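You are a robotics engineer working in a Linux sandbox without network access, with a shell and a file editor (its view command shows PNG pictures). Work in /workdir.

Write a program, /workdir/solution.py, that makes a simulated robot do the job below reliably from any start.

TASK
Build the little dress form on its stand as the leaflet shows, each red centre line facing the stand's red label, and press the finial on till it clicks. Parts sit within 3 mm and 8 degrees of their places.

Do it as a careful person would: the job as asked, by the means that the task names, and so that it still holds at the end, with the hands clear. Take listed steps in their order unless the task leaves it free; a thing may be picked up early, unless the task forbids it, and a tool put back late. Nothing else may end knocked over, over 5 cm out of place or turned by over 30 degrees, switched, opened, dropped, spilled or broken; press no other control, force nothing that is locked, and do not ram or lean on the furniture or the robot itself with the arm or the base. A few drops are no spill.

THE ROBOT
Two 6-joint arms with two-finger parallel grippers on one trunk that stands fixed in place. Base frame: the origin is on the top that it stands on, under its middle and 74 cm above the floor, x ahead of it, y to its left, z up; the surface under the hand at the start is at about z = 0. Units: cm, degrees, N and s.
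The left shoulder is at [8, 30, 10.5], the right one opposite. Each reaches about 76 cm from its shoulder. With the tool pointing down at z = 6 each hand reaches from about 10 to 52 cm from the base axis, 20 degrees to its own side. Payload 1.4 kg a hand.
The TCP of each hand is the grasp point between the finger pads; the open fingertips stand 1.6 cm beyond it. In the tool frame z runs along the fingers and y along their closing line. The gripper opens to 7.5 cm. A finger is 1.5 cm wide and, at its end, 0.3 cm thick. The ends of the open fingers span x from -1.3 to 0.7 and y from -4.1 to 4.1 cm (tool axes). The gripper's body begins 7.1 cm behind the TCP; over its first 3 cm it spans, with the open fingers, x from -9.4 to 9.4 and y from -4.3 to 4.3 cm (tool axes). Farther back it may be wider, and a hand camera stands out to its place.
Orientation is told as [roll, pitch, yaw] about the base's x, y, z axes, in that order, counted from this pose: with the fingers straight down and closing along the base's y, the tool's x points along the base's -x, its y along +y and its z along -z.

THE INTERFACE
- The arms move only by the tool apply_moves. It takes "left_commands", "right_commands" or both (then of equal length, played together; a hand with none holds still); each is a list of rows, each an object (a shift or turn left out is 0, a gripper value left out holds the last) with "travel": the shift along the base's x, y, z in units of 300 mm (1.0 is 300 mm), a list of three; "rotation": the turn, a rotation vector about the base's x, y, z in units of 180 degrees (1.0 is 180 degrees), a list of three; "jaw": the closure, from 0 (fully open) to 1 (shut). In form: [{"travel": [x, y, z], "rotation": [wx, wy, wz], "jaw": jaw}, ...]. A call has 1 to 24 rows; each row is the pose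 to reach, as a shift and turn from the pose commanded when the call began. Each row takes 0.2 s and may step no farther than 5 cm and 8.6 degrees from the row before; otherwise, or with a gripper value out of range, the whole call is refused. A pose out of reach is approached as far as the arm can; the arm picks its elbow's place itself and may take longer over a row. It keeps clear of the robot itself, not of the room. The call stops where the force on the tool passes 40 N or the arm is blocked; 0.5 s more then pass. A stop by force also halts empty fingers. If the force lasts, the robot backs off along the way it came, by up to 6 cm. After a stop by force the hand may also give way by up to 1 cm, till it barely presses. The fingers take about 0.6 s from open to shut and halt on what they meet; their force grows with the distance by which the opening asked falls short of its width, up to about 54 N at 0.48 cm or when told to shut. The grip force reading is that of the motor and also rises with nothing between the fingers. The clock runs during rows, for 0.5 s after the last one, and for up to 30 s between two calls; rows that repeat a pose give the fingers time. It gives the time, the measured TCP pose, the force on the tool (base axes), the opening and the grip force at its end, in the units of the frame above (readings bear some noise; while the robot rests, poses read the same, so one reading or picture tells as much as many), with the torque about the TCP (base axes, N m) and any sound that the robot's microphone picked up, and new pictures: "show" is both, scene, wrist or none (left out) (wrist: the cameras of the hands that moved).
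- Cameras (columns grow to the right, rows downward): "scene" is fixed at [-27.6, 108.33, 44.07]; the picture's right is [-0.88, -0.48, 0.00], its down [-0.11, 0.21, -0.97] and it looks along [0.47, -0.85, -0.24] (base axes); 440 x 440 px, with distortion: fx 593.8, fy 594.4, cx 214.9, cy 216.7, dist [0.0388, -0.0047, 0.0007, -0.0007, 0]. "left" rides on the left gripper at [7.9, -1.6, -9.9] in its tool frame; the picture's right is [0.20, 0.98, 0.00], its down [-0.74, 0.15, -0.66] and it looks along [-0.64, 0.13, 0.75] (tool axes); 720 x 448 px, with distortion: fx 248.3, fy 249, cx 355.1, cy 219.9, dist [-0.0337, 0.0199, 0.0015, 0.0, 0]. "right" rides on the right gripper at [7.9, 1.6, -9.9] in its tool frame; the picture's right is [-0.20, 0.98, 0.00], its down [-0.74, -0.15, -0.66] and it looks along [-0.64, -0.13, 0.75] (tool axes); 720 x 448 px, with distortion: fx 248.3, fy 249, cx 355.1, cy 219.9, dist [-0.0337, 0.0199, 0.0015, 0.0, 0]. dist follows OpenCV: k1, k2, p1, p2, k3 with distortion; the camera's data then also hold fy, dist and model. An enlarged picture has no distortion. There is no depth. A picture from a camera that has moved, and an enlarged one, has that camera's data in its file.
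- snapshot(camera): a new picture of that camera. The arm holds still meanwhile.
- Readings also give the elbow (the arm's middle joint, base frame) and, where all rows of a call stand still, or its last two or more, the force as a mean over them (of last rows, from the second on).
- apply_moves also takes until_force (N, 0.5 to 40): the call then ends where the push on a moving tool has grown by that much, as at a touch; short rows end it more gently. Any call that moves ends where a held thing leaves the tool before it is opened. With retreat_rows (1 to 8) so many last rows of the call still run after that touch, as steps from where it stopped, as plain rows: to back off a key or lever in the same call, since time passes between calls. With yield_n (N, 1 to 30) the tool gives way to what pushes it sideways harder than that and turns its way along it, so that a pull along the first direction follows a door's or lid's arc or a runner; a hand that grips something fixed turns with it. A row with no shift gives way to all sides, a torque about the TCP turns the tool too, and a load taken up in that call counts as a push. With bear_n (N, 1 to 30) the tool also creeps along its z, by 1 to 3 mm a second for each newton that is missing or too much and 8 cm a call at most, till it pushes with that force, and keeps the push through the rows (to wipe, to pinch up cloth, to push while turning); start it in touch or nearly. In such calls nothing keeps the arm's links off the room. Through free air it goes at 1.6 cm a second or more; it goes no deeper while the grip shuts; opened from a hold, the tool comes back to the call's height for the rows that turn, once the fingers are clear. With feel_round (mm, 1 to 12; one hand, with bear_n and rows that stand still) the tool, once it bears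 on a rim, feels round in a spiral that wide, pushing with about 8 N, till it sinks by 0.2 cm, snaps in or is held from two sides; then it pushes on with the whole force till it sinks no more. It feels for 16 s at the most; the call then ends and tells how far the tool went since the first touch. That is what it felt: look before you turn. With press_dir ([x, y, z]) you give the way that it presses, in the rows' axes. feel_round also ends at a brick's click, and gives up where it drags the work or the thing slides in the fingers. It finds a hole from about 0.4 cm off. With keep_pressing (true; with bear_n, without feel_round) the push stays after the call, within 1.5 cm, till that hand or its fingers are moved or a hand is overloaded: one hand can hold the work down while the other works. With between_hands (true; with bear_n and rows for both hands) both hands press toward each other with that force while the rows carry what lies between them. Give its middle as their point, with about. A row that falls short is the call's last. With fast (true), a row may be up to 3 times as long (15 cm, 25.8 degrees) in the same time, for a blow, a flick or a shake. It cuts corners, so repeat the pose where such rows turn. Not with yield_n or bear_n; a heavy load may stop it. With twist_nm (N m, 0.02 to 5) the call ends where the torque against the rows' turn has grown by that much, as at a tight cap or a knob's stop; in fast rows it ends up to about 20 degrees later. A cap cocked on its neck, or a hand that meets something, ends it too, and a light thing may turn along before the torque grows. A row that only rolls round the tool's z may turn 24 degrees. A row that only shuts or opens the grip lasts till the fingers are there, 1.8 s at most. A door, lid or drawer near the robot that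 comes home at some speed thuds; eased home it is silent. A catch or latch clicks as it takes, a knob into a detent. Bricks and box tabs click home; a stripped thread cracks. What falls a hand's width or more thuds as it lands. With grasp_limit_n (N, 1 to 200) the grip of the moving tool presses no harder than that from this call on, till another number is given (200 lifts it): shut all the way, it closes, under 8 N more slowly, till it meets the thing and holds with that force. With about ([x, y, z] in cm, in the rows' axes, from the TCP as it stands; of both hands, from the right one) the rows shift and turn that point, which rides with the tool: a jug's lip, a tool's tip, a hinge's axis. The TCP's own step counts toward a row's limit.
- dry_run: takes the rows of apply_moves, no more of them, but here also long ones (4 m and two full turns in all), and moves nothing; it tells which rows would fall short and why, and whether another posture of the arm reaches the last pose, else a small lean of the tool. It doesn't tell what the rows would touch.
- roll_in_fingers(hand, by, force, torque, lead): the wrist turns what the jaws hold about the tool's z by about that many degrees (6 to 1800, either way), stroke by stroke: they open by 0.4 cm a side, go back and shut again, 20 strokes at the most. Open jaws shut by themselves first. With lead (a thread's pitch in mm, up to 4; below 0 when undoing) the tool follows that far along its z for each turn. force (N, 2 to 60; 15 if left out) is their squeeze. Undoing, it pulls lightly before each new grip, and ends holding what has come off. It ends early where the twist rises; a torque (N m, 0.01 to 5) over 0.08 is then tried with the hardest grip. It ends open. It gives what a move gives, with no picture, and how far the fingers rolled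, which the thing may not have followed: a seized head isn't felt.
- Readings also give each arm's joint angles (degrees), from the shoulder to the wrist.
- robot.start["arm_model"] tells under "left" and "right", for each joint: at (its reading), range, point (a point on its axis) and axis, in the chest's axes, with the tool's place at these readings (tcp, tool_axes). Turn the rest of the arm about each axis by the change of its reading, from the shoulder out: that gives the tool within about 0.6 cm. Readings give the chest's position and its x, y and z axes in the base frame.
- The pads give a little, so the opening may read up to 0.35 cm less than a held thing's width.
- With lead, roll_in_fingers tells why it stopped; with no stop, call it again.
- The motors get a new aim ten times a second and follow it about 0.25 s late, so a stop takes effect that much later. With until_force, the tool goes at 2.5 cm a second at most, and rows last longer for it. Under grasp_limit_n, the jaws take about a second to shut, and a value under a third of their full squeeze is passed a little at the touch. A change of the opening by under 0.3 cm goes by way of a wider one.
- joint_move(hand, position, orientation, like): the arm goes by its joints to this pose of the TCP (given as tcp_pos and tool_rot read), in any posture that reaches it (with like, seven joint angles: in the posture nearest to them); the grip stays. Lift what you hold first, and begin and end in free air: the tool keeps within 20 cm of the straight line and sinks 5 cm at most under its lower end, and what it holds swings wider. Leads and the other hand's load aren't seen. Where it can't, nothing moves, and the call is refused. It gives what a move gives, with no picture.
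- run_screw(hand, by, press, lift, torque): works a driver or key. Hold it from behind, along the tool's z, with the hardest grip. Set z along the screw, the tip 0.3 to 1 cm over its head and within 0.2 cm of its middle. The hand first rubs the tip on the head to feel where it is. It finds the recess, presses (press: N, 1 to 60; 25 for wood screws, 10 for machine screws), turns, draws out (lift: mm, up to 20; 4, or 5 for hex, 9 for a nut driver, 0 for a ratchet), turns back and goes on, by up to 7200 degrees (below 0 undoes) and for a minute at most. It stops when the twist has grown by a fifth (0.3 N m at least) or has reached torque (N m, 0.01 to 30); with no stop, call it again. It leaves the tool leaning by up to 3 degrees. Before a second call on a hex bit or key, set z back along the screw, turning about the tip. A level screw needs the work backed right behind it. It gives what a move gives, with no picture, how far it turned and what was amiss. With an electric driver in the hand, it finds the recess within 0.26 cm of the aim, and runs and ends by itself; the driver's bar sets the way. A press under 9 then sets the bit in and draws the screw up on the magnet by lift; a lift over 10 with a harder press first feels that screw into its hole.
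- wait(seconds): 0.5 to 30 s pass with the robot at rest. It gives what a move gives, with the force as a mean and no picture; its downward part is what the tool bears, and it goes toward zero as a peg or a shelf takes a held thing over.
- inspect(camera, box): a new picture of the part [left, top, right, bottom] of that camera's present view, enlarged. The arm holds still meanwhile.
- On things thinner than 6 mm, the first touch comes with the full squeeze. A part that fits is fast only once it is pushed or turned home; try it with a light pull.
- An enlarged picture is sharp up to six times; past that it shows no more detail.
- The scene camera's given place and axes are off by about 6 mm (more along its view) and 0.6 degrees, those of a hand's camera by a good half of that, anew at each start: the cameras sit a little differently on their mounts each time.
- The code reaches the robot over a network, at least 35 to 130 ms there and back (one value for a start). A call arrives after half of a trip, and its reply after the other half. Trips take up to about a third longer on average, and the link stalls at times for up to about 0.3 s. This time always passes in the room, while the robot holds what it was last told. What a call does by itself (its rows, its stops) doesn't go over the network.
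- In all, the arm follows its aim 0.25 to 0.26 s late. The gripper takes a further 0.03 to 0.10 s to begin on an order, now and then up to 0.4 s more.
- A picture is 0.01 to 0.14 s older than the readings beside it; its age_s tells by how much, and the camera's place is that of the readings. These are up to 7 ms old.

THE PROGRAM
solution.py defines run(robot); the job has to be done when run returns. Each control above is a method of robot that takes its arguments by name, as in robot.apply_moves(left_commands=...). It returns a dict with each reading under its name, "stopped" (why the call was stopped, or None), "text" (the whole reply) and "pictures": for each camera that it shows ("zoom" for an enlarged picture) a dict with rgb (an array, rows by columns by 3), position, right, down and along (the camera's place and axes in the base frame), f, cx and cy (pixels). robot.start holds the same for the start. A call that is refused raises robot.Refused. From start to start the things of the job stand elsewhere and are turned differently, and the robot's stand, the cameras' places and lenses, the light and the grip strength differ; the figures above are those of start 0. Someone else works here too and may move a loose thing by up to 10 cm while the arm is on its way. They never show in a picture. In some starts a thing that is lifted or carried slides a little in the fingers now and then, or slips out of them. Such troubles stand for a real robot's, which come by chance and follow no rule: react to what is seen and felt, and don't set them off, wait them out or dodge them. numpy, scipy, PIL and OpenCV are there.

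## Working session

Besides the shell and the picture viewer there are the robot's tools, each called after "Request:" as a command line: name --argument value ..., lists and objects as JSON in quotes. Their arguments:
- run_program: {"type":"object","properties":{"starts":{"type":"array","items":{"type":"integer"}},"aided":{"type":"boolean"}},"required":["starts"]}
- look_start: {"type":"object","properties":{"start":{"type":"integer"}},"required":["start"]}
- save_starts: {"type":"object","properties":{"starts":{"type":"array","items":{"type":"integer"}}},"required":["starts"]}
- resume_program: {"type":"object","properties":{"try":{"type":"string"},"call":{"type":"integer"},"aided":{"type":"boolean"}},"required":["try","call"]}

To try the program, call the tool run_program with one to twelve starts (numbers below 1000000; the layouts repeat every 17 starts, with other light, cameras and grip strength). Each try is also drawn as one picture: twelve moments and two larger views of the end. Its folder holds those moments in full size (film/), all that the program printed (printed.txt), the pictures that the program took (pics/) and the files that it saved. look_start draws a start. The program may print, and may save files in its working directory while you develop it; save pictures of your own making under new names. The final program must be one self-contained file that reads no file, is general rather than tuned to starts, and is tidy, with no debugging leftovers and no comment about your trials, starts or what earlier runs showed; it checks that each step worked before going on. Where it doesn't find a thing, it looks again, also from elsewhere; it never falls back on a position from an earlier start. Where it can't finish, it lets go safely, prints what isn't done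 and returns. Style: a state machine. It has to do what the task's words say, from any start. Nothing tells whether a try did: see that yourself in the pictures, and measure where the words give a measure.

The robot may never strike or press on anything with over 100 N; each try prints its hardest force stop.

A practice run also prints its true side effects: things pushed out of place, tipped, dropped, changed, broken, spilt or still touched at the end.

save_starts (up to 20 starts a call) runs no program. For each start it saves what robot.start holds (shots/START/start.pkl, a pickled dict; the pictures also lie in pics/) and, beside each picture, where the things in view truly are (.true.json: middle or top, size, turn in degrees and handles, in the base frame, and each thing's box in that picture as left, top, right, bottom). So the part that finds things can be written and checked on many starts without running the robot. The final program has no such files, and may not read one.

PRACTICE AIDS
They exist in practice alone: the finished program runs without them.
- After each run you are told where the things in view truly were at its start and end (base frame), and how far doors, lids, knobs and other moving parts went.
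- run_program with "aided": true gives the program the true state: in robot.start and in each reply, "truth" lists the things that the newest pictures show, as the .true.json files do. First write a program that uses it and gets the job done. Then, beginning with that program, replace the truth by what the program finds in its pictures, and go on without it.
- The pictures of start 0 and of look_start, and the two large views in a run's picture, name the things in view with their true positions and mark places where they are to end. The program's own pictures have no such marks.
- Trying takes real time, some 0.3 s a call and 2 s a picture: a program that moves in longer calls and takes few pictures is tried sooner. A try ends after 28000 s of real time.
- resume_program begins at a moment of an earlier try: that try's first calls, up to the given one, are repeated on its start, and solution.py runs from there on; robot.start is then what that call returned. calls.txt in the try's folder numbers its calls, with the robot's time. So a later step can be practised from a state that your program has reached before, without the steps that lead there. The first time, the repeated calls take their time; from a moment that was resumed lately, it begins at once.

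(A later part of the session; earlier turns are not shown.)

Request:
resume_program --try "030_start306" --call 320 --aided true

```text
start 306: the program ran to its end; ended at 802 s after 194 calls; force stops 0; side effects: none; picture: runs/035_start306/film.png
truly, at the start (base frame, cm): square form pole middle [45.6, 11.0, 5.4], turned -90.0 degrees; skirt cage middle [30.0, 9.1, 2.1], turned -16.0 degrees; hip section middle [46.6, -8.8, 4.0], turned -180.0 degrees; waist section middle [8.8, -10.3, 2.2], turned -83.0 degrees; bust section middle [34.6, 23.6, 4.8], turned -16.0 degrees; neck section middle [37.6, -31.8, 2.5], turned -88.0 degrees; form arm middle [52.2, -21.3, 4.2], turned -79.0 degrees; form arm middle [33.8, 37.1, 3.6], turned 0.0 degrees; neck plate middle [19.7, -15.8, 1.0], turned 92.0 degrees; wooden finial middle [49.0, -34.2, 2.1], turned -135.0 degrees; blue project board middle [35.6, -2.0, 1.4], turned -90.0 degrees; small form stand middle [31.6, -2.0, 2.6], turned -90.0 degrees; dress form leaflet middle [65.4, -2.0, 13.3], turned -90.0 degrees
truly, at the end (base frame, cm): square form pole middle [31.6, -2.0, 6.8], turned 180.0 degrees; skirt cage middle [31.6, -2.0, 8.1], turned -90.0 degrees; hip section middle [31.8, -2.0, 13.0], turned -90.0 degrees; waist section middle [31.5, -2.0, 17.4], turned -90.0 degrees; bust section middle [31.1, -2.0, 22.6], turned -90.0 degrees; neck section middle [37.6, -31.8, 2.5], turned -88.0 degrees; form arm middle [52.2, -21.3, 4.2], turned -79.0 degrees; form arm middle [33.8, 37.1, 3.6], turned 0.0 degrees; wooden finial middle [49.0, -34.2, 2.1], turned -135.0 degrees
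.1 TRUE d[ 0.06 -0.05 -0.03] yaw -40 tilt 0 (own yaw -40)
== CHOOSE bust call 460 clock 720.8 real 406 cpu 18
   plan bust 99 left grip yaw 0 tilt 50 w 5.9 FINAL [31.9  -2.16 18.35] yaw -89.5 lean 0.1
== FETCH bust call 460 clock 720.8 real 406 cpu 18
      round bust 0.94
      refit 0.77 #467 bust [ 27.25 -27.4    0.57] yaw -40.0 lean 0.3 TRUE d[ 0.07 -0.05 -0.02] yaw -40 tilt 0 (own yaw -40)
   at [-0.05 -0.04 -0.03] [ 1.2 -5.4  0.2]
   gap 5.64 5.867264580576602
== PRESENT bust call 474 clock 749.6 real 447 cpu 20
      refit 0.80 #483 bust [31.85 -2.42 24.35] yaw -89.2 lean 1.7 TRUE d[ 0.02  0.11 -0.02] yaw -89 tilt 2 (own yaw -90)
   sight [0.3  6.02 1.87] base 0.69 [-0.1 -0.6 -0.5]
   slid 0.23 0.5
== LINE_UP bust call 483 clock 761.8 real 478 cpu 22
   settle [ 0.07 -0.03  1.6 ] [ 0.6 -0.1  0.3]
   settle [-0.03 -0.03  1.49] [ 2.9 -1.5  0. ]
      refit 0.84 #490 bust [32.   -2.14 19.78] yaw -89.8 lean 0.3 TRUE d[ 0.03  0.09 -0.01] yaw -90 tilt 0 (own yaw -90)
   sight [0.07 1.44 0.51] base 0.68 [ 0.4 -0.2 -1.1]
   slid 0.01 0.2
== ENTER bust call 491 clock 770.4 real 497 cpu 22
   push 0.78 [ 0.08 -0.02  1.  ] [ 0.4  0.1 -0.1]
   push 0.78 [ 0.07 -0.12  1.01] [0.8 0.  1.3]
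   push 0.78 [ 0.09 -0.1   1.01] [ 0.5 -1.2  1. ]
   push 0.78 [-0.03 -0.2   0.96] [-0.7  0.1  1.3]
   push 0.78 [-0.02  0.03  0.93] [-1.7  0.9 -0.9]
      refit 0.85 #499 bust [31.84 -2.12 19.24] yaw -89.9 lean 0.2 TRUE d[ 0.09  0.01 -0.05] yaw -90 tilt 0 (own yaw -90)
   sight [0.03 0.92 0.19] base 0.68 [ 0.   1.6 -1.2]
== SEAT bust call 499 clock 778.1 real 519 cpu 23
   push 0.39 [-0.17  0.09  0.13] [ 2.  -0.7  1.2]
   push 0.05 [0.12 0.05 0.06] [-0.1 -0.2  1.4]
   push -0.15 [0.03 0.   0.04] [0.3 0.4 2.1]
      refit 0.76 #505 bust [31.95 -2.17 18.35] yaw -90.0 lean 0.4 TRUE d[-0.03  0.08 -0.04] yaw -90 tilt 0 (own yaw -90)
   sight [0.04 0.03 0.55] base 0.59 [ 0.1 -0.1  2.2]
== RELEASE bust call 505 clock 784.0 real 538 cpu 23
   eased [-0.02  0.05  0.01] [-0.4 -0.1  1.4]
== CHECK bust call 509 clock 790.1 real 547 cpu 23
      refit 0.77 #511 bust [31.87 -2.19 18.32] yaw -90.5 lean 0.3 TRUE d[ 0.01  0.06 -0.07] yaw -90 tilt 0 (own yaw -91)
   check bust [ 0.04 -0.01  0.15] bust [31.87 -2.19 18.32] yaw -90.5 lean 0.3 TRUE d[ 0.01  0.06 -0.07] yaw -90 tilt 0 (own yaw -91)
== CHOOSE bust call 511 clock 790.1 real 550 cpu 24
== WITHDRAW bust call 511 clock 790.1 real 550 cpu 24
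Not done: first arm, second arm, neck, plate, finial not in place (the part has left the fingers).
```

```bash
cd /workdir; cut -c1-170 runs/035_start306/printed.txt | head -120
```

```text
== CHOOSE bust call 320 clock 498.8 real 1 cpu 1
   plan bust 4 right grip yaw 37 tilt 90 w 1.1 stage [ 33.71 -18.98   4.94] yaw -24.1 lean 114.9
== FETCH bust call 320 clock 498.8 real 2 cpu 2
      round stand 0.72
      refit 0.66 #327 bust [34.65 19.51  4.95] yaw -4.0 lean 115.0 TRUE d[0.01 0.29 0.98] yaw -9 tilt 115 (own yaw -4)
   at [ 0.04 -0.02 -0.03] [-0.2 -1.1  0.2]
   gap 1.2 1.1450000000000005
TROUBLE Trouble('the part has left the fingers')
== RECOVER bust call 333 clock 524.9 real 42 cpu 3
   [334] extra {'stopped in row 1 (right hand)': 'the held thing left the tool; the commanded pose is now the measured one'}
   [334] stopped: stopped in row 1 (right hand): the held thing left the tool; the commanded pose is now the measured one
== SEARCH bust call 334 clock 525.7 real 44 cpu 3
      find bust False [0.1  0.12 0.12]
      find bust True [0.1  0.12 0.12 0.74 0.51 0.25 0.18 0.08 0.19]
      refit 0.89 #351 bust [34.95 19.98  4.87] yaw -9.3 lean 115.0 TRUE d[-0.07  0.38  0.91] yaw -14 tilt 115 (own yaw -10)
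   found bust bust [34.95 19.98  4.87] yaw -9.3 lean 115.0 TRUE d[-0.07  0.38  0.91] yaw -14 tilt 115 (own yaw -10)
== CHOOSE bust call 351 clock 556.5 real 93 cpu 8
   plan bust 99 right grip yaw 37 tilt 90 w 1.1 stage [ 32.83 -18.67   4.94] yaw -9.3 lean 115.0
== FETCH bust call 351 clock 556.5 real 94 cpu 9
      round stand 0.75
      refit 0.67 #358 bust [34.94 20.01  4.94] yaw -9.3 lean 115.0 TRUE d[-0.07  0.4   0.97] yaw -14 tilt 115 (own yaw -10)
   at [-0.03 -0.07 -0.18] [ 0.6  2.2 -0.3]
   gap 1.17 1.1450000000000005
== SET_DOWN bust call 367 clock 584.8 real 134 cpu 10
      round neck 0.80
      refit 0.69 #372 bust [ 32.66 -18.87  12.91] yaw -12.5 lean 116.1 TRUE d[-0.08  0.36  0.99] yaw -12 tilt 116 (own yaw -13)
   slid 0.51 3.4
== CHOOSE bust call 372 clock 592.5 real 158 cpu 11
   plan bust 4 right grip yaw 39 tilt 91 w 1.2 stage [ 42.77 -13.65   5.04] yaw -12.1 lean 116.2
== SET_DOWN bust call 372 clock 592.5 real 158 cpu 11
      round neck 0.84
      round finial 0.96
      refit 0.67 #376 bust [ 42.75 -13.6   12.87] yaw -12.2 lean 116.1 TRUE d[-0.03  0.36  1.05] yaw -12 tilt 116 (own yaw -13)
   slid 0.02 0.2
   down [ 0.07  0.01 -0.04] [-1.4  0.   1.2]
      refit 0.69 #383 bust [ 43.2  -13.53   4.94] yaw -16.0 lean 115.0 TRUE d[0.01 0.31 0.98] yaw -12 tilt 115 (own yaw -16)
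== CHOOSE bust call 383 clock 607.8 real 195 cpu 12
   plan bust 99 right grip yaw 11 tilt 90 w 1.1 stage [ 29.1  -24.22   4.94] yaw -36.0 lean 115.0
== FETCH bust call 383 clock 607.8 real 196 cpu 13
      round first arm 0.97
      round neck 0.98
      round finial 0.92
      refit 0.94 #388 bust [ 43.14 -13.49   4.9 ] yaw -16.1 lean 115.1 TRUE d[-0.05  0.36  0.93] yaw -12 tilt 115 (own yaw -16)
   at [0.03 0.01 0.05] [ 0.2 -0.8  0.2]
   gap 1.16 1.1450000000000111
== SET_DOWN bust call 396 clock 626.3 real 227 cpu 13
      round first arm 0.93
      refit 0.91 #400 bust [ 29.14 -24.33  12.84] yaw -39.1 lean 114.8 TRUE d[0.05 0.62 0.88] yaw -34 tilt 115 (own yaw -39)
   slid 0.16 2.0
   down [ 0.22 -0.04 -0.04] [0.2 1.  1.1]
      refit 0.94 #407 bust [ 29.34 -24.22   4.86] yaw -35.4 lean 115.1 TRUE d[0.02 0.71 0.9 ] yaw -32 tilt 115 (own yaw -36)
== CHOOSE bust call 407 clock 641.1 real 261 cpu 14
   plan bust 99 right grip yaw -90 tilt 91 w 1.3 stage [ 40.79 -17.52   1.1 ] yaw 104.6 lean 12.0
== FETCH bust call 407 clock 641.1 real 262 cpu 15
      round neck 0.99
      round plate 0.87
      refit 0.85 #412 bust [ 29.3  -24.24   4.83] yaw -35.3 lean 115.1 TRUE d[-0.02  0.68  0.87] yaw -32 tilt 115 (own yaw -36)
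   at [0.14 0.02 0.09] [-1.6 -4.   4.8]
   gap 1.33 1.3400000000000127
== SET_DOWN bust call 421 clock 661.2 real 295 cpu 15
      refit 0.77 #426 bust [ 40.77 -17.69   6.4 ] yaw 104.2 lean 12.9 TRUE d[0.   0.14 0.01] yaw 104 tilt 12 (own yaw 104)
   slid 0.11 1.6
   down [0.07 0.01 0.03] [-0.5  1.   0.7]
      refit 0.68 #433 bust [ 40.87 -17.54   0.57] yaw 104.8 lean 0.1 TRUE d[-0.05  0.04 -0.02] yaw 105 tilt 0 (own yaw 104)
== CHOOSE bust call 433 clock 680.2 real 332 cpu 16
   plan bust 99 right grip yaw 0 tilt 10 w 5.9 stage [ 27.1  -27.26   0.6 ] yaw -40.0 lean 0.0
== FETCH bust call 433 clock 680.2 real 333 cpu 16
      round first arm 0.97
      round plate 0.76
      round bust 0.85
      refit 0.71 #438 bust [ 40.95 -17.48   0.53] yaw 104.8 lean 0.2 TRUE d[ 0.01  0.08 -0.06] yaw 105 tilt 0 (own yaw 104)
   at [-0.09 -0.   -0.12] [-1.  -0.5  0.3]
   gap 5.66 5.867264580576602
== SET_DOWN bust call 448 clock 701.6 real 366 cpu 17
      round first arm 0.92
      refit 0.81 #453 bust [ 27.05 -26.93   7.3 ] yaw -39.9 lean 1.0 TRUE d[ 0.04 -0.05  0.02] yaw -40 tilt 1 (own yaw -40)
   slid 0.21 0.5
   down [ 0.12 -0.1   0.  ] [-2.6  0.5  0.1]
      refit 0.71 #460 bust [ 27.23 -27.39   0.55] yaw -40.0 lean 0.1 TRUE d[ 0.06 -0.05 -0.03] yaw -40 tilt 0 (own yaw -40)
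== CHOOSE bust call 460 clock 720.8 real 406 cpu 18
   plan bust 99 left grip yaw 0 tilt 50 w 5.9 FINAL [31.9  -2.16 18.35] yaw -89.5 lean 0.1
== FETCH bust call 460 clock 720.8 real 406 cpu 18
      round bust 0.94
      refit 0.77 #467 bust [ 27.25 -27.4    0.57] yaw -40.0 lean 0.3 TRUE d[ 0.07 -0.05 -0.02] yaw -40 tilt 0 (own yaw -40)
   at [-0.05 -0.04 -0.03] [ 1.2 -5.4  0.2]
   gap 5.64 5.867264580576602
== PRESENT bust call 474 clock 749.6 real 447 cpu 20
      refit 0.80 #483 bust [31.85 -2.42 24.35] yaw -89.2 lean 1.7 TRUE d[ 0.02  0.11 -0.02] yaw -89 tilt 2 (own yaw -90)
   sight [0.3  6.02 1.87] base 0.69 [-0.1 -0.6 -0.5]
   slid 0.23 0.5
== LINE_UP bust call 483 clock 761.8 real 478 cpu 22
   settle [ 0.07 -0.03  1.6 ] [ 0.6 -0.1  0.3]
   settle [-0.03 -0.03  1.49] [ 2.9 -1.5  0. ]
      refit 0.84 #490 bust [32.   -2.14 19.78] yaw -89.8 lean 0.3 TRUE d[ 0.03  0.09 -0.01] yaw -90 tilt 0 (own yaw -90)
   sight [0.07 1.44 0.51] base 0.68 [ 0.4 -0.2 -1.1]
   slid 0.01 0.2
== ENTER bust call 491 clock 770.4 real 497 cpu 22
   push 0.78 [ 0.08 -0.02  1.  ] [ 0.4  0.1 -0.1]
   push 0.78 [ 0.07 -0.12  1.01] [0.8 0.  1.3]
   push 0.78 [ 0.09 -0.1   1.01] [ 0.5 -1.2  1. ]
   push 0.78 [-0.03 -0.2   0.96] [-0.7  0.1  1.3]
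   push 0.78 [-0.02  0.03  0.93] [-1.7  0.9 -0.9]
      refit 0.85 #499 bust [31.84 -2.12 19.24] yaw -89.9 lean 0.2 TRUE d[ 0.09  0.01 -0.05] yaw -90 tilt 0 (own yaw -90)
   sight [0.03 0.92 0.19] base 0.68 [ 0.   1.6 -1.2]
== SEAT bust call 499 clock 778.1 real 519 cpu 23
   push 0.39 [-0.17  0.09  0.13] [ 2.  -0.7  1.2]
   push 0.05 [0.12 0.05 0.06] [-0.1 -0.2  1.4]
   push -0.15 [0.03 0.   0.04] [0.3 0.4 2.1]
      refit 0.76 #505 bust [31.95 -2.17 18.35] yaw -90.0 lean 0.4 TRUE d[-0.03  0.08 -0.04] yaw -90 tilt 0 (own yaw -90)
   sight [0.04 0.03 0.55] base 0.59 [ 0.1 -0.1  2.2]
== RELEASE bust call 505 clock 784.0 real 538 cpu 23
   eased [-0.02  0.05  0.01] [-0.4 -0.1  1.4]
== CHECK bust call 509 clock 790.1 real 547 cpu 23
      refit 0.77 #511 bust [31.87 -2.19 18.32] yaw -90.5 lean 0.3 TRUE d[ 0.01  0.06 -0.07] yaw -90 tilt 0 (own yaw -91)
   check bust [ 0.04 -0.01  0.15] bust [31.87 -2.19 18.32] yaw -90.5 lean 0.3 TRUE d[ 0.01  0.06 -0.07] yaw -90 tilt 0 (own yaw -91)
== CHOOSE bust call 511 clock 790.1 real 550 cpu 24
== WITHDRAW bust call 511 clock 790.1 real 550 cpu 24
Not done: first arm, second arm, neck, plate, finial not in place (the part has left the fingers).
```

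```bash
cd /workdir; grep -nE "bust" runs/034_start1016/log.txt | sed -n '1,200p' | cut -c1-190 | tail -75; ls runs/034_start1016/ | grep -E "finder|fit_0[45]"
```

```text
8:      find bust False [0.46 0.37 0.09]
25:      find bust True [0.46 0.37 0.24 0.13 0.11 0.12 0.11 0.13 0.19]
26:      refit 0.78 #45 bust [51.58 27.25  0.59] yaw -144.9 lean 0.4
27:   found bust bust [51.58 27.25  0.59] yaw -144.9 lean 0.4
100:      round bust 0.91
136:      round bust 0.84
211:      round bust 0.75
220:      round bust 0.91
250:   plan bust 4 left grip yaw 90 tilt 60 w 1.3 FINAL [31.96 -1.88 18.39] yaw -90.7 lean 0.1
251:== FETCH bust call 388 clock 548.7 real 1455 cpu 51
252:      refit 0.79 #394 bust [51.53 27.25  0.59] yaw -144.7 lean 0.2
255:== PRESENT bust call 401 clock 569.1 real 1499 cpu 52
259:== RECOVER bust call 402 clock 572.0 real 1508 cpu 52
260:== SEARCH bust call 403 clock 573.8 real 1512 cpu 53
261:      find bust False [0.14 0.12 0.11]
262:      find bust True [0.14 0.12 0.11 0.28 0.25 0.2  0.1  0.11 0.09]
263:      refit 0.20 #418 bust [61.19 24.14  2.48] yaw -70.7 lean 87.5
264:      find bust False [0.15 0.08 0.11]
265:      find bust True [0.15 0.08 0.11 0.21 0.19 0.08 0.11 0.1  0.1 ]
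266:      find bust False [0.16 0.14 0.15]
267:      find bust True [0.16 0.14 0.15 0.15 0.   0.   0.15 0.14 0.  ]
268:      find bust False [0.13 0.13 0.14]
269:      find bust True [0.13 0.13 0.14 0.21 0.14 0.17 0.16 0.16 0.15]
270:TROUBLE Trouble('bust not found')
271:== RECOVER bust call 469 clock 704.9 real 1747 cpu 85
272:== CHOOSE bust call 470 clock 716.5 real 1758 cpu 85
273:== SEARCH bust call 470 clock 716.5 real 1758 cpu 85
274:      find bust False [0.14 0.13 0.11]
275:      find bust True [0.14 0.13 0.11 0.31 0.19 0.21 0.09 0.09 0.22]
276:      refit 0.30 #485 bust [61.89 24.13  1.93] yaw 98.5 lean 86.3
277:      find bust False [0.14 0.11 0.09]
278:      find bust True [0.14 0.11 0.09 0.19 0.17 0.09 0.08 0.1  0.09]
279:      find bust False [0.13 0.   0.  ]
280:      find bust True [0.13 0.   0.   0.16 0.   0.1  0.09 0.08 0.  ]
281:      find bust False [0.13 0.11 0.12]
282:      find bust True [0.13 0.11 0.12 0.25 0.19 0.16 0.17 0.09 0.08]
283:      refit 0.36 #539 bust [61.85 22.83  1.99] yaw 91.8 lean 87.0
284:TROUBLE Trouble('bust not found')
285:== RECOVER bust call 539 clock 856.3 real 2008 cpu 117
286:== CHOOSE bust call 540 clock 857.8 real 2009 cpu 117
287:== SEARCH bust call 540 clock 857.8 real 2009 cpu 117
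288:      find bust False [0.12 0.11 0.07]
289:      find bust True [0.12 0.11 0.07 0.29 0.29 0.09 0.1  0.2  0.23]
290:      refit 0.26 #555 bust [61.19 24.45  2.42] yaw -81.2 lean 78.7
291:      find bust False [0.14 0.1  0.11]
292:      find bust True [0.14 0.1  0.11 0.2  0.19 0.09 0.1  0.13 0.11]
293:      find bust False [0.  0.1 0. ]
294:      find bust True [0.   0.1  0.   0.17 0.   0.13 0.09 0.14 0.  ]
295:      find bust False [0.13 0.1  0.1 ]
296:      find bust True [0.13 0.1  0.1  0.17 0.25 0.14 0.14 0.1  0.07]
297:      refit 0.20 #609 bust [61.28 24.01  2.31] yaw -105.4 lean 86.3
298:TROUBLE Trouble('bust not found')
299:== RECOVER bust call 609 clock 998.1 real 2208 cpu 146
300:== CHOOSE bust call 610 clock 999.5 real 2209 cpu 146
301:== PUT_AWAY bust call 610 clock 999.5 real 2209 cpu 146
302:== LOWER bust call 610 clock 999.5 real 2209 cpu 146
303:== WITHDRAW bust call 610 clock 999.5 real 2209 cpu 146
304:Not done: bust, first arm, second arm, neck, plate, finial not in place (bust not found).
finder_0040.pkl
finder_0414.pkl
finder_0429.pkl
finder_0449.pkl
finder_0469.pkl
finder_0481.pkl
finder_0496.pkl
finder_0516.pkl
finder_0535.pkl
finder_0551.pkl
finder_0566.pkl
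finder_0586.pkl
finder_0605.pkl
fit_0418_bust.jpg
fit_0485_bust.jpg
fit_0539_bust.jpg
fit_0555_bust.jpg
```

```bash
cd /workdir; python - <<'E'
import cv2,numpy as np,glob
fs=sorted(glob.glob('runs/034_start1016/fit_0[45]*_bust.jpg')); print(fs)
ims=[cv2.imread(f) for f in fs]; print([i.shape for i in ims])
ims=[cv2.resize(i,(int(i.shape[1]*420/i.shape[0]),420)) for i in ims[-6:]]
w=max(i.shape[1] for i in ims); ims=[np.pad(i,((0,0),(0,w-i.shape[1]),(0,0))) for i in ims]
while len(ims)%3: ims.append(ims[0]*0)
cv2.imwrite('v/m.png',np.vstack([np.hstack(ims[k:k+3]) for k in range(0,len(ims),3)]))
E
```

```text
['runs/034_start1016/fit_0418_bust.jpg', 'runs/034_start1016/fit_0485_bust.jpg', 'runs/034_start1016/fit_0539_bust.jpg', 'runs/034_start1016/fit_0555_bust.jpg']
[(450, 720, 3), (450, 720, 3), (450, 720, 3), (450, 720, 3)]
```

View /workdir/v/m.png

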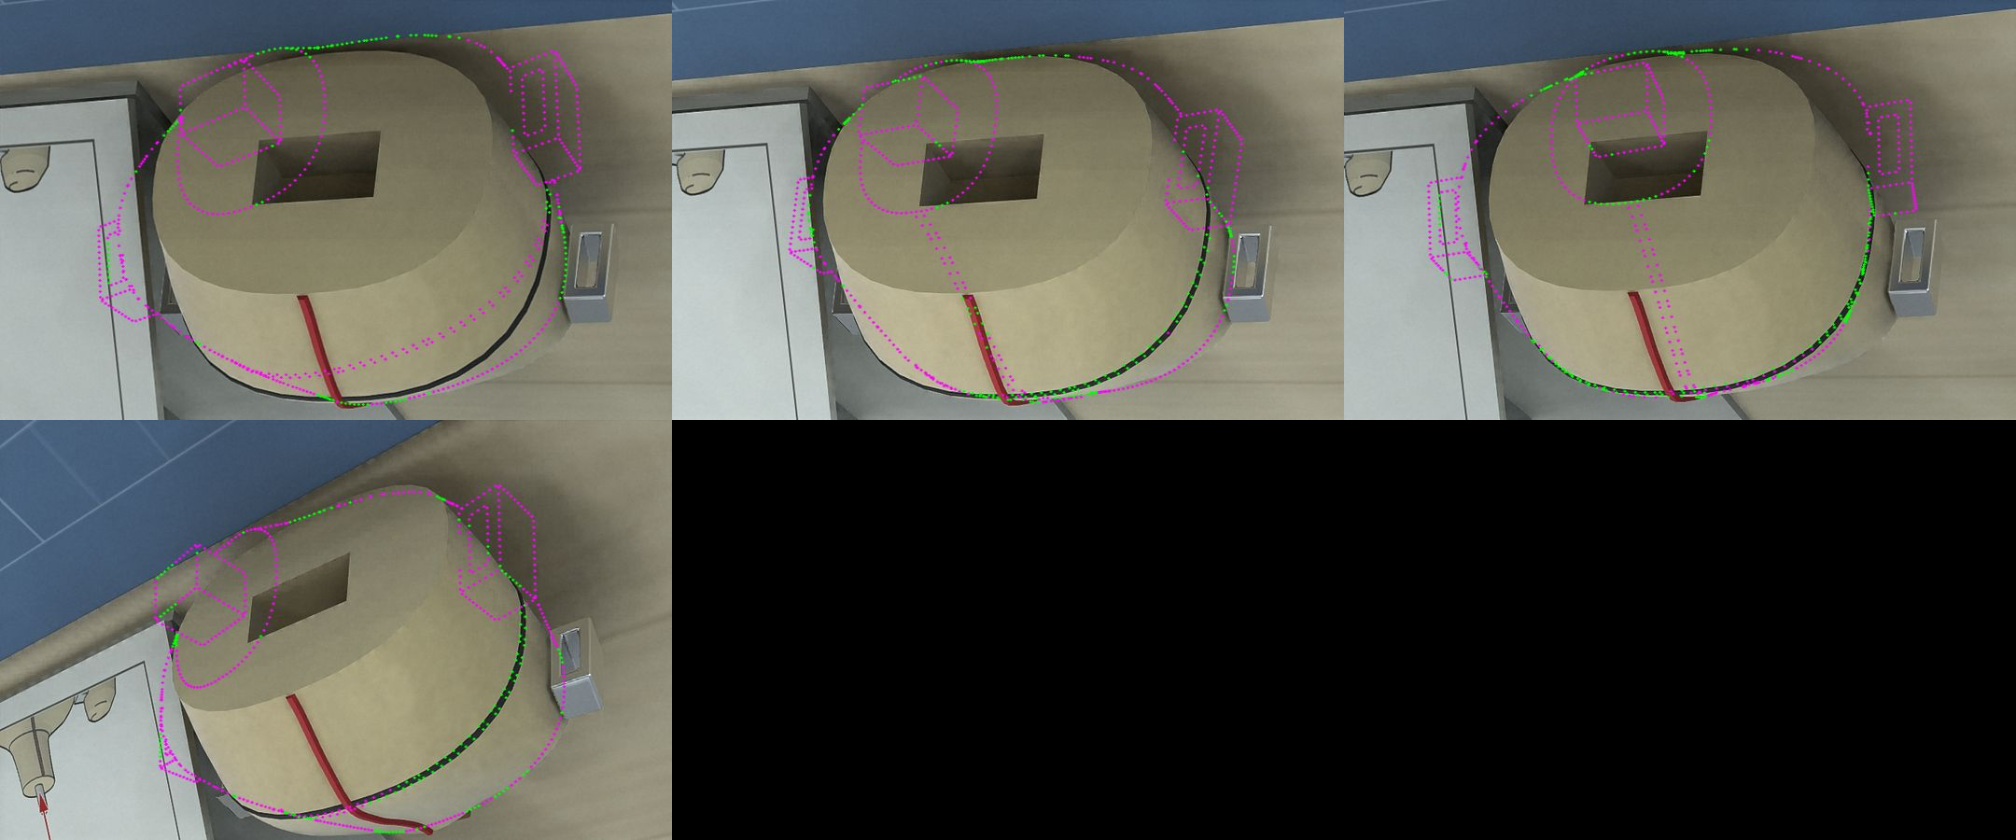

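```bash
cd /workdir; export OMP_NUM_THREADS=1; (timeout 1500 python t48.py 20 bust hip first_arm > o1.txt 2>&1 &); cat src/g_rig.py
```

```text
# ---------------------------------------------------------------- driving the robot

FULL_GAP = 7.5


class Trouble(Exception):
    """A step didn't work out."""


def parked(hand):
    return pose([22, SIDE[hand] * 47, 24], aim(SIDE[hand] * 20, 30))


def between(A, B, step):
    """Poses along the straight line from A to B."""
    distance, angle = apart(B, A)
    count = int(max(distance / step, angle / (2.4 * step))) + 1
    return [nudged(A, difference(B, A) * i / count) for i in range(count + 1)]


class Arm:
    """One arm with its hand and camera. Poses given to it are true poses, not motor readings."""

    def __init__(self, rig, hand):
        self.rig, self.hand, self.room = rig, hand, rig.room
        picture = rig.robot.start['pictures'][hand]
        self.model = ArmModel(hand, inverse(self.reading) @ stated_pose(picture))
        self.cast = self.colour_cast(Lens(picture))
        self.load = self.anchor = None

    @property
    def other(self):
        return self.rig.arms[OTHER[self.hand]]

    @property
    def reading(self):
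        turn = Rotation.from_euler('xyz', self.rig.readings[self.hand + '_tool_rot'], degrees=True)
        return pose(self.rig.readings[self.hand + '_tcp_pos'], turn.as_matrix() @ FINGERS_DOWN)

    @property
    def motors(self):
        return joints_for(self.hand, self.reading, 9)

    @property
    def gap(self):
        return self.rig.readings[self.hand + '_finger_gap']

    @property
    def force(self):
        return np.array(self.rig.readings[self.hand + '_force'])

    @property
    def tool(self):
        return self.model.tool(self.motors)

    def carried(self):
        return self.load.moved(self.tool @ self.load.pose)

    def has_dropped(self):
        return self.load is not None and self.gap < 0.3

    def posture(self, T):
        return Posture(self.hand, joints_for(self.hand, T, 9), self.gap, self.load)

    def can_reach(self, T, spare=3.0):
        return joint_room(joints_for(self.hand, T)) > -6 and joint_room(self.model.joints(T)) > spare

    def reading_for(self, T):
        q = self.model.joints(T)
        if np.isnan(q).any():
            raise Trouble('a pose is out of reach')
        return forward(self.hand, q)[0]

    def call(self, rows, **options):
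        reply = self.rig.note(self.rig.robot.apply_moves(**{self.hand + '_commands': rows}, **options))
        return reply.get('stopped')

    def play(self, poses, **options):
        """Runs the motors through the poses, the first being the present one; tells why it stopped short."""
        for first in range(0, len(poses) - 1, 24):
            steps = [difference(T, poses[first]) for T in poses[first + 1:first + 25]]
            rows = [{'travel': (d[3:] / 30).tolist(), 'rotation': (d[:3] / np.pi).tolist()} for d in steps]
            stopped = self.call(rows, **options)
            if stopped:
                return stopped
        return None

    def slide(self, T, step=1.5, **options):
        return self.play(between(self.reading, self.reading_for(T), step), **options)

    def settle(self, T, tolerance, **options):
        """Closes in on a nearby pose until the readings agree with it."""
        for _ in range(3):
            distance, angle = apart(self.tool, T)
            if distance < tolerance and angle < 8 * tolerance or self.slide(T, 0.5, **options) or self.force[2] > 8:
                return

    def raise_by(self, height):
        if height > 0.2 and self.can_reach(lifted(self.tool, height), 0):
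            self.slide(lifted(self.tool, height), 0.6)

    def follow(self, waypoints):
        """Goes along joint waypoints at an even pace, with a soft start and end."""
        fine = [forward(self.hand, a + (b - a) * t)[0] for a, b in zip(waypoints, waypoints[1:])
                for t in np.linspace(0, 1, int(np.abs(b - a).max() / 0.7) + 2)[1:]]
        steps = [apart(a, b) for a, b in zip(fine, fine[1:])]
        length = np.cumsum([0] + [max(distance, angle / 1.9) for distance, angle in steps])
        pace, marks = 2.6 if self.load else 3.3, [0.0]
        while marks[-1] < length[-1]:
            marks.append(marks[-1] + min(pace, 0.8 + 0.6 * marks[-1], 0.6 + 0.4 * (length[-1] - marks[-1])))
        poses = [self.reading]
        for i in np.minimum(np.searchsorted(length, marks[1:] or [0]), len(fine) - 1):
            poses += between(poses[-1], self.reading_for(fine[i]), 3.5)[1:]
        return self.play(poses)

    def travel(self, T, effort=3):
        """Goes round everything to the pose; False where there is no way."""
        self.rig.update_room()
        start, goal = joints_for(self.hand, self.tool, 9), joints_for(self.hand, T)
        waypoints = self.room.route(self.hand, start, goal, self.gap, self.load, effort)
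        if waypoints is None:
            return False
        stopped = self.follow(waypoints)
        if stopped or apart(self.tool, T)[0] > 2.5:
            raise Trouble(f'the {self.hand} arm was held up on its way ({stopped})')
        return True

    def climb(self):
        """Goes up over all loose parts."""
        return self.travel(forward(self.hand, cruising(self.hand, joints_for(self.hand, self.tool, 9), self.gap, self.load))[0], 1)

    def open_to(self, gap, **options):
        self.call([{'jaw': float(np.clip(1 - gap / FULL_GAP, 0, 1))}] * 3, **options)

    def screen(self, own):
        return Thing('gripper', gripper_shape(self.hand, round(self.gap, 1), 0.12, not own), self.tool)

    def shot_of(self, lens, at, doubt):
        links = [arm.posture(arm.tool).balls for arm in (self, self.other)]
        screens = [self.other.screen(False), Balls(np.concatenate([MAST, links[0][:9], links[1]]))]
        shot = Shot(lens, at, doubt, self.screen(True).moved(inverse(self.model.eye)), screens)
        shot.motors = self.motors
        return shot

    def colour_cast(self, lens):
        """How the camera tints the neutral grey of the fingers."""
        points = Shape(finger_blocks(self.gap, FINGER[1:4], -0.25)).skin
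        tones = np.median(sample(lens.tones(2.0), lens.pixels(carry(inverse(self.model.mount), points))), 0)
        return tones - tones.mean()

    def find_fingers(self, lens):
        """Measures where the camera truly sits, from the outline of the fingers."""
        fingers = Thing('fingers', Shape(finger_blocks(self.gap, FINGER[:3])), np.eye(4), spread(0.01, 0.001))
        shot = Shot(lens, self.model.mount, spread(0.35, 0.35))
        fit([fingers], [shot], reaches=(1.2, 0.6, 0.3, 0.15))
        if support(fingers, [shot])[0] > 0.45:
            self.model.eye = shot.pose
            return True
        return False

    def snapshot(self, picture=None):
        """A whole picture, which is also the anchor for enlarged ones."""
        picture = picture or self.rig.note(self.rig.robot.snapshot(camera=self.hand))['pictures'][self.hand]
        shot = self.shot_of(Lens(picture, self.cast), self.model.camera(self.motors), self.model.doubt(self.motors))
        if self.room.board is not None:
            self.locate(shot)
        self.anchor = copy.copy(shot)
        return shot

    def locate(self, shot):
        """Places the camera of a whole picture; where that shows the grid, it also improves the calibration."""
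        at, doubt = self.model.camera(shot.motors), self.model.doubt(shot.motors)
        located = locate_on_board(shot.lens, at, doubt, self.room.board)
        if located:
            self.model.learn(shot.motors, *located)
            gain = doubt @ np.linalg.inv(doubt + located[1])
            at, doubt = nudged(at, gain @ difference(located[0], at)), doubt - gain @ doubt + spread(0.03, 0.01)
        shot.pose, shot.doubt, shot.located = at, doubt, bool(located)

    def camera(self):
        """The camera's present pose and its covariance, carried on from the last picture where that is near."""
        q, anchor = self.motors, self.anchor
        away = np.abs(q - anchor.motors).max()
        if away > 8:
            return self.model.camera(q), self.model.doubt(q)
        return (nudged(self.model.camera(q), difference(anchor.pose, self.model.camera(anchor.motors))),
                anchor.doubt + spread(min(0.1, 0.3 * away), min(0.045, 0.15 * away)))

    def error_in(self, shot):
        """What takes a pose as this camera's picture has it to the pose as the arm's readings would have it."""
        return self.tool @ self.model.eye @ inverse(shot.pose)

    def zoom(self, points):
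        """An enlarged picture that takes in the points."""
        lens = self.anchor.lens
        uv = np.clip(lens.pixels(carry(inverse(self.camera()[0]), points)), 0, lens.size)
        half = lens.size / 2 * np.clip(((uv.max(0) - uv.min(0) + 16) / lens.size).max(), 1 / 6, 0.9)
        centre = np.clip((uv.max(0) + uv.min(0)) / 2, half, lens.size - half)
        corners = [int(v) for v in (*(centre - half), *(centre + half))]
        picture = self.rig.note(self.rig.robot.inspect(camera=self.hand, box=corners))['pictures']['zoom']
        return self.shot_of(Lens(picture, self.cast), *self.camera())


class Rig:
    """The robot with its latest readings."""

    def __init__(self, robot):
        self.robot = robot
        self.readings = dict(robot.start)
        self.heard = ''
        self.room = Room()
        self.arms = {hand: Arm(self, hand) for hand in HANDS}

    @property
    def holder(self):
        return next((arm for arm in self.arms.values() if arm.load), None)

    def note(self, reply):
        self.readings.update(reply)
        self.heard += f" {reply.get('heard') or ''}".rstrip()
        if any(arm.has_dropped() for arm in self.arms.values()):
            raise Trouble('the part has left the fingers')
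        return reply

    def pause(self, seconds=0.5):
        self.note(self.robot.wait(seconds=seconds))

    def update_room(self):
        for hand, arm in self.arms.items():
            self.room.arms[hand] = arm.posture(arm.tool)

    def park(self, arm):
        """Takes an empty hand out of the way, if need be after the other one."""
        def go(mover):
            return mover.load or apart(mover.tool, parked(mover.hand))[0] < 3 or mover.travel(parked(mover.hand))

        if not (go(arm) or go(arm.other) and go(arm)):
            raise Trouble(f'the {arm.hand} arm finds no way out')

    def recentre(self, shots):
        """Moves the board, and all that was measured on it, so that the fingers are on the whole where they are read."""
        pairs = [(arm.model.tool(q), forward(arm.hand, q)[0]) for arm in self.arms.values() for q, *_ in arm.model.sightings]
        true, read = (np.array(poses)[:, :2, 3] @ [1, 1j] for poses in zip(*pairs))
        turn = np.angle(np.vdot(true - true.mean(), read - read.mean()))
        shift = read.mean() - true.mean() * np.exp(1j * turn)
        T = pose([shift.real, shift.imag, 0], spin(turn * EZ))
        self.room.board = T @ self.room.board
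        for arm in self.arms.values():
            arm.model.rebase(T)
        for shot in [*shots, *(arm.anchor for arm in self.arms.values())]:
            shot.pose = T @ shot.pose
```

```bash
cd /workdir; sleep 420; cat o1.txt
```

```text
/workdir/src/g_rig.py:84: UserWarning: Gimbal lock detected. Setting third angle to zero since it is not possible to uniquely determine all angles.
  stopped = self.call(rows, **options)
/workdir/src/g_rig.py:134: UserWarning: Gimbal lock detected. Setting third angle to zero since it is not possible to uniquely determine all angles.
  self.call([{'jaw': float(np.clip(1 - gap / FULL_GAP, 0, 1))}] * 3, **options)
/workdir/src/g_rig.py:84: UserWarning: Gimbal lock detected. Setting third angle to zero since it is not possible to uniquely determine all angles.
  stopped = self.call(rows, **options)
/workdir/src/g_rig.py:134: UserWarning: Gimbal lock detected. Setting third angle to zero since it is not possible to uniquely determine all angles.
  self.call([{'jaw': float(np.clip(1 - gap / FULL_GAP, 0, 1))}] * 3, **options)
   invented finial
   invented finial
   invented second arm
   invented hip
   invented second arm
bust 20 / 20
   invented finial
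   invented second arm
   invented second arm
   invented finial
   invented hip
hip 20 / 20
   invented finial
   invented hip
   invented finial
   invented second arm
   invented second arm
first arm 19 / 20
   BAD first arm seed 7 layout 16 at [30.  1.] stand 7 lean 91 axis -12 cpu 7 plat:rU there is no way to take the first arm there is no way to take the first arm there is no way to take the first arm
```

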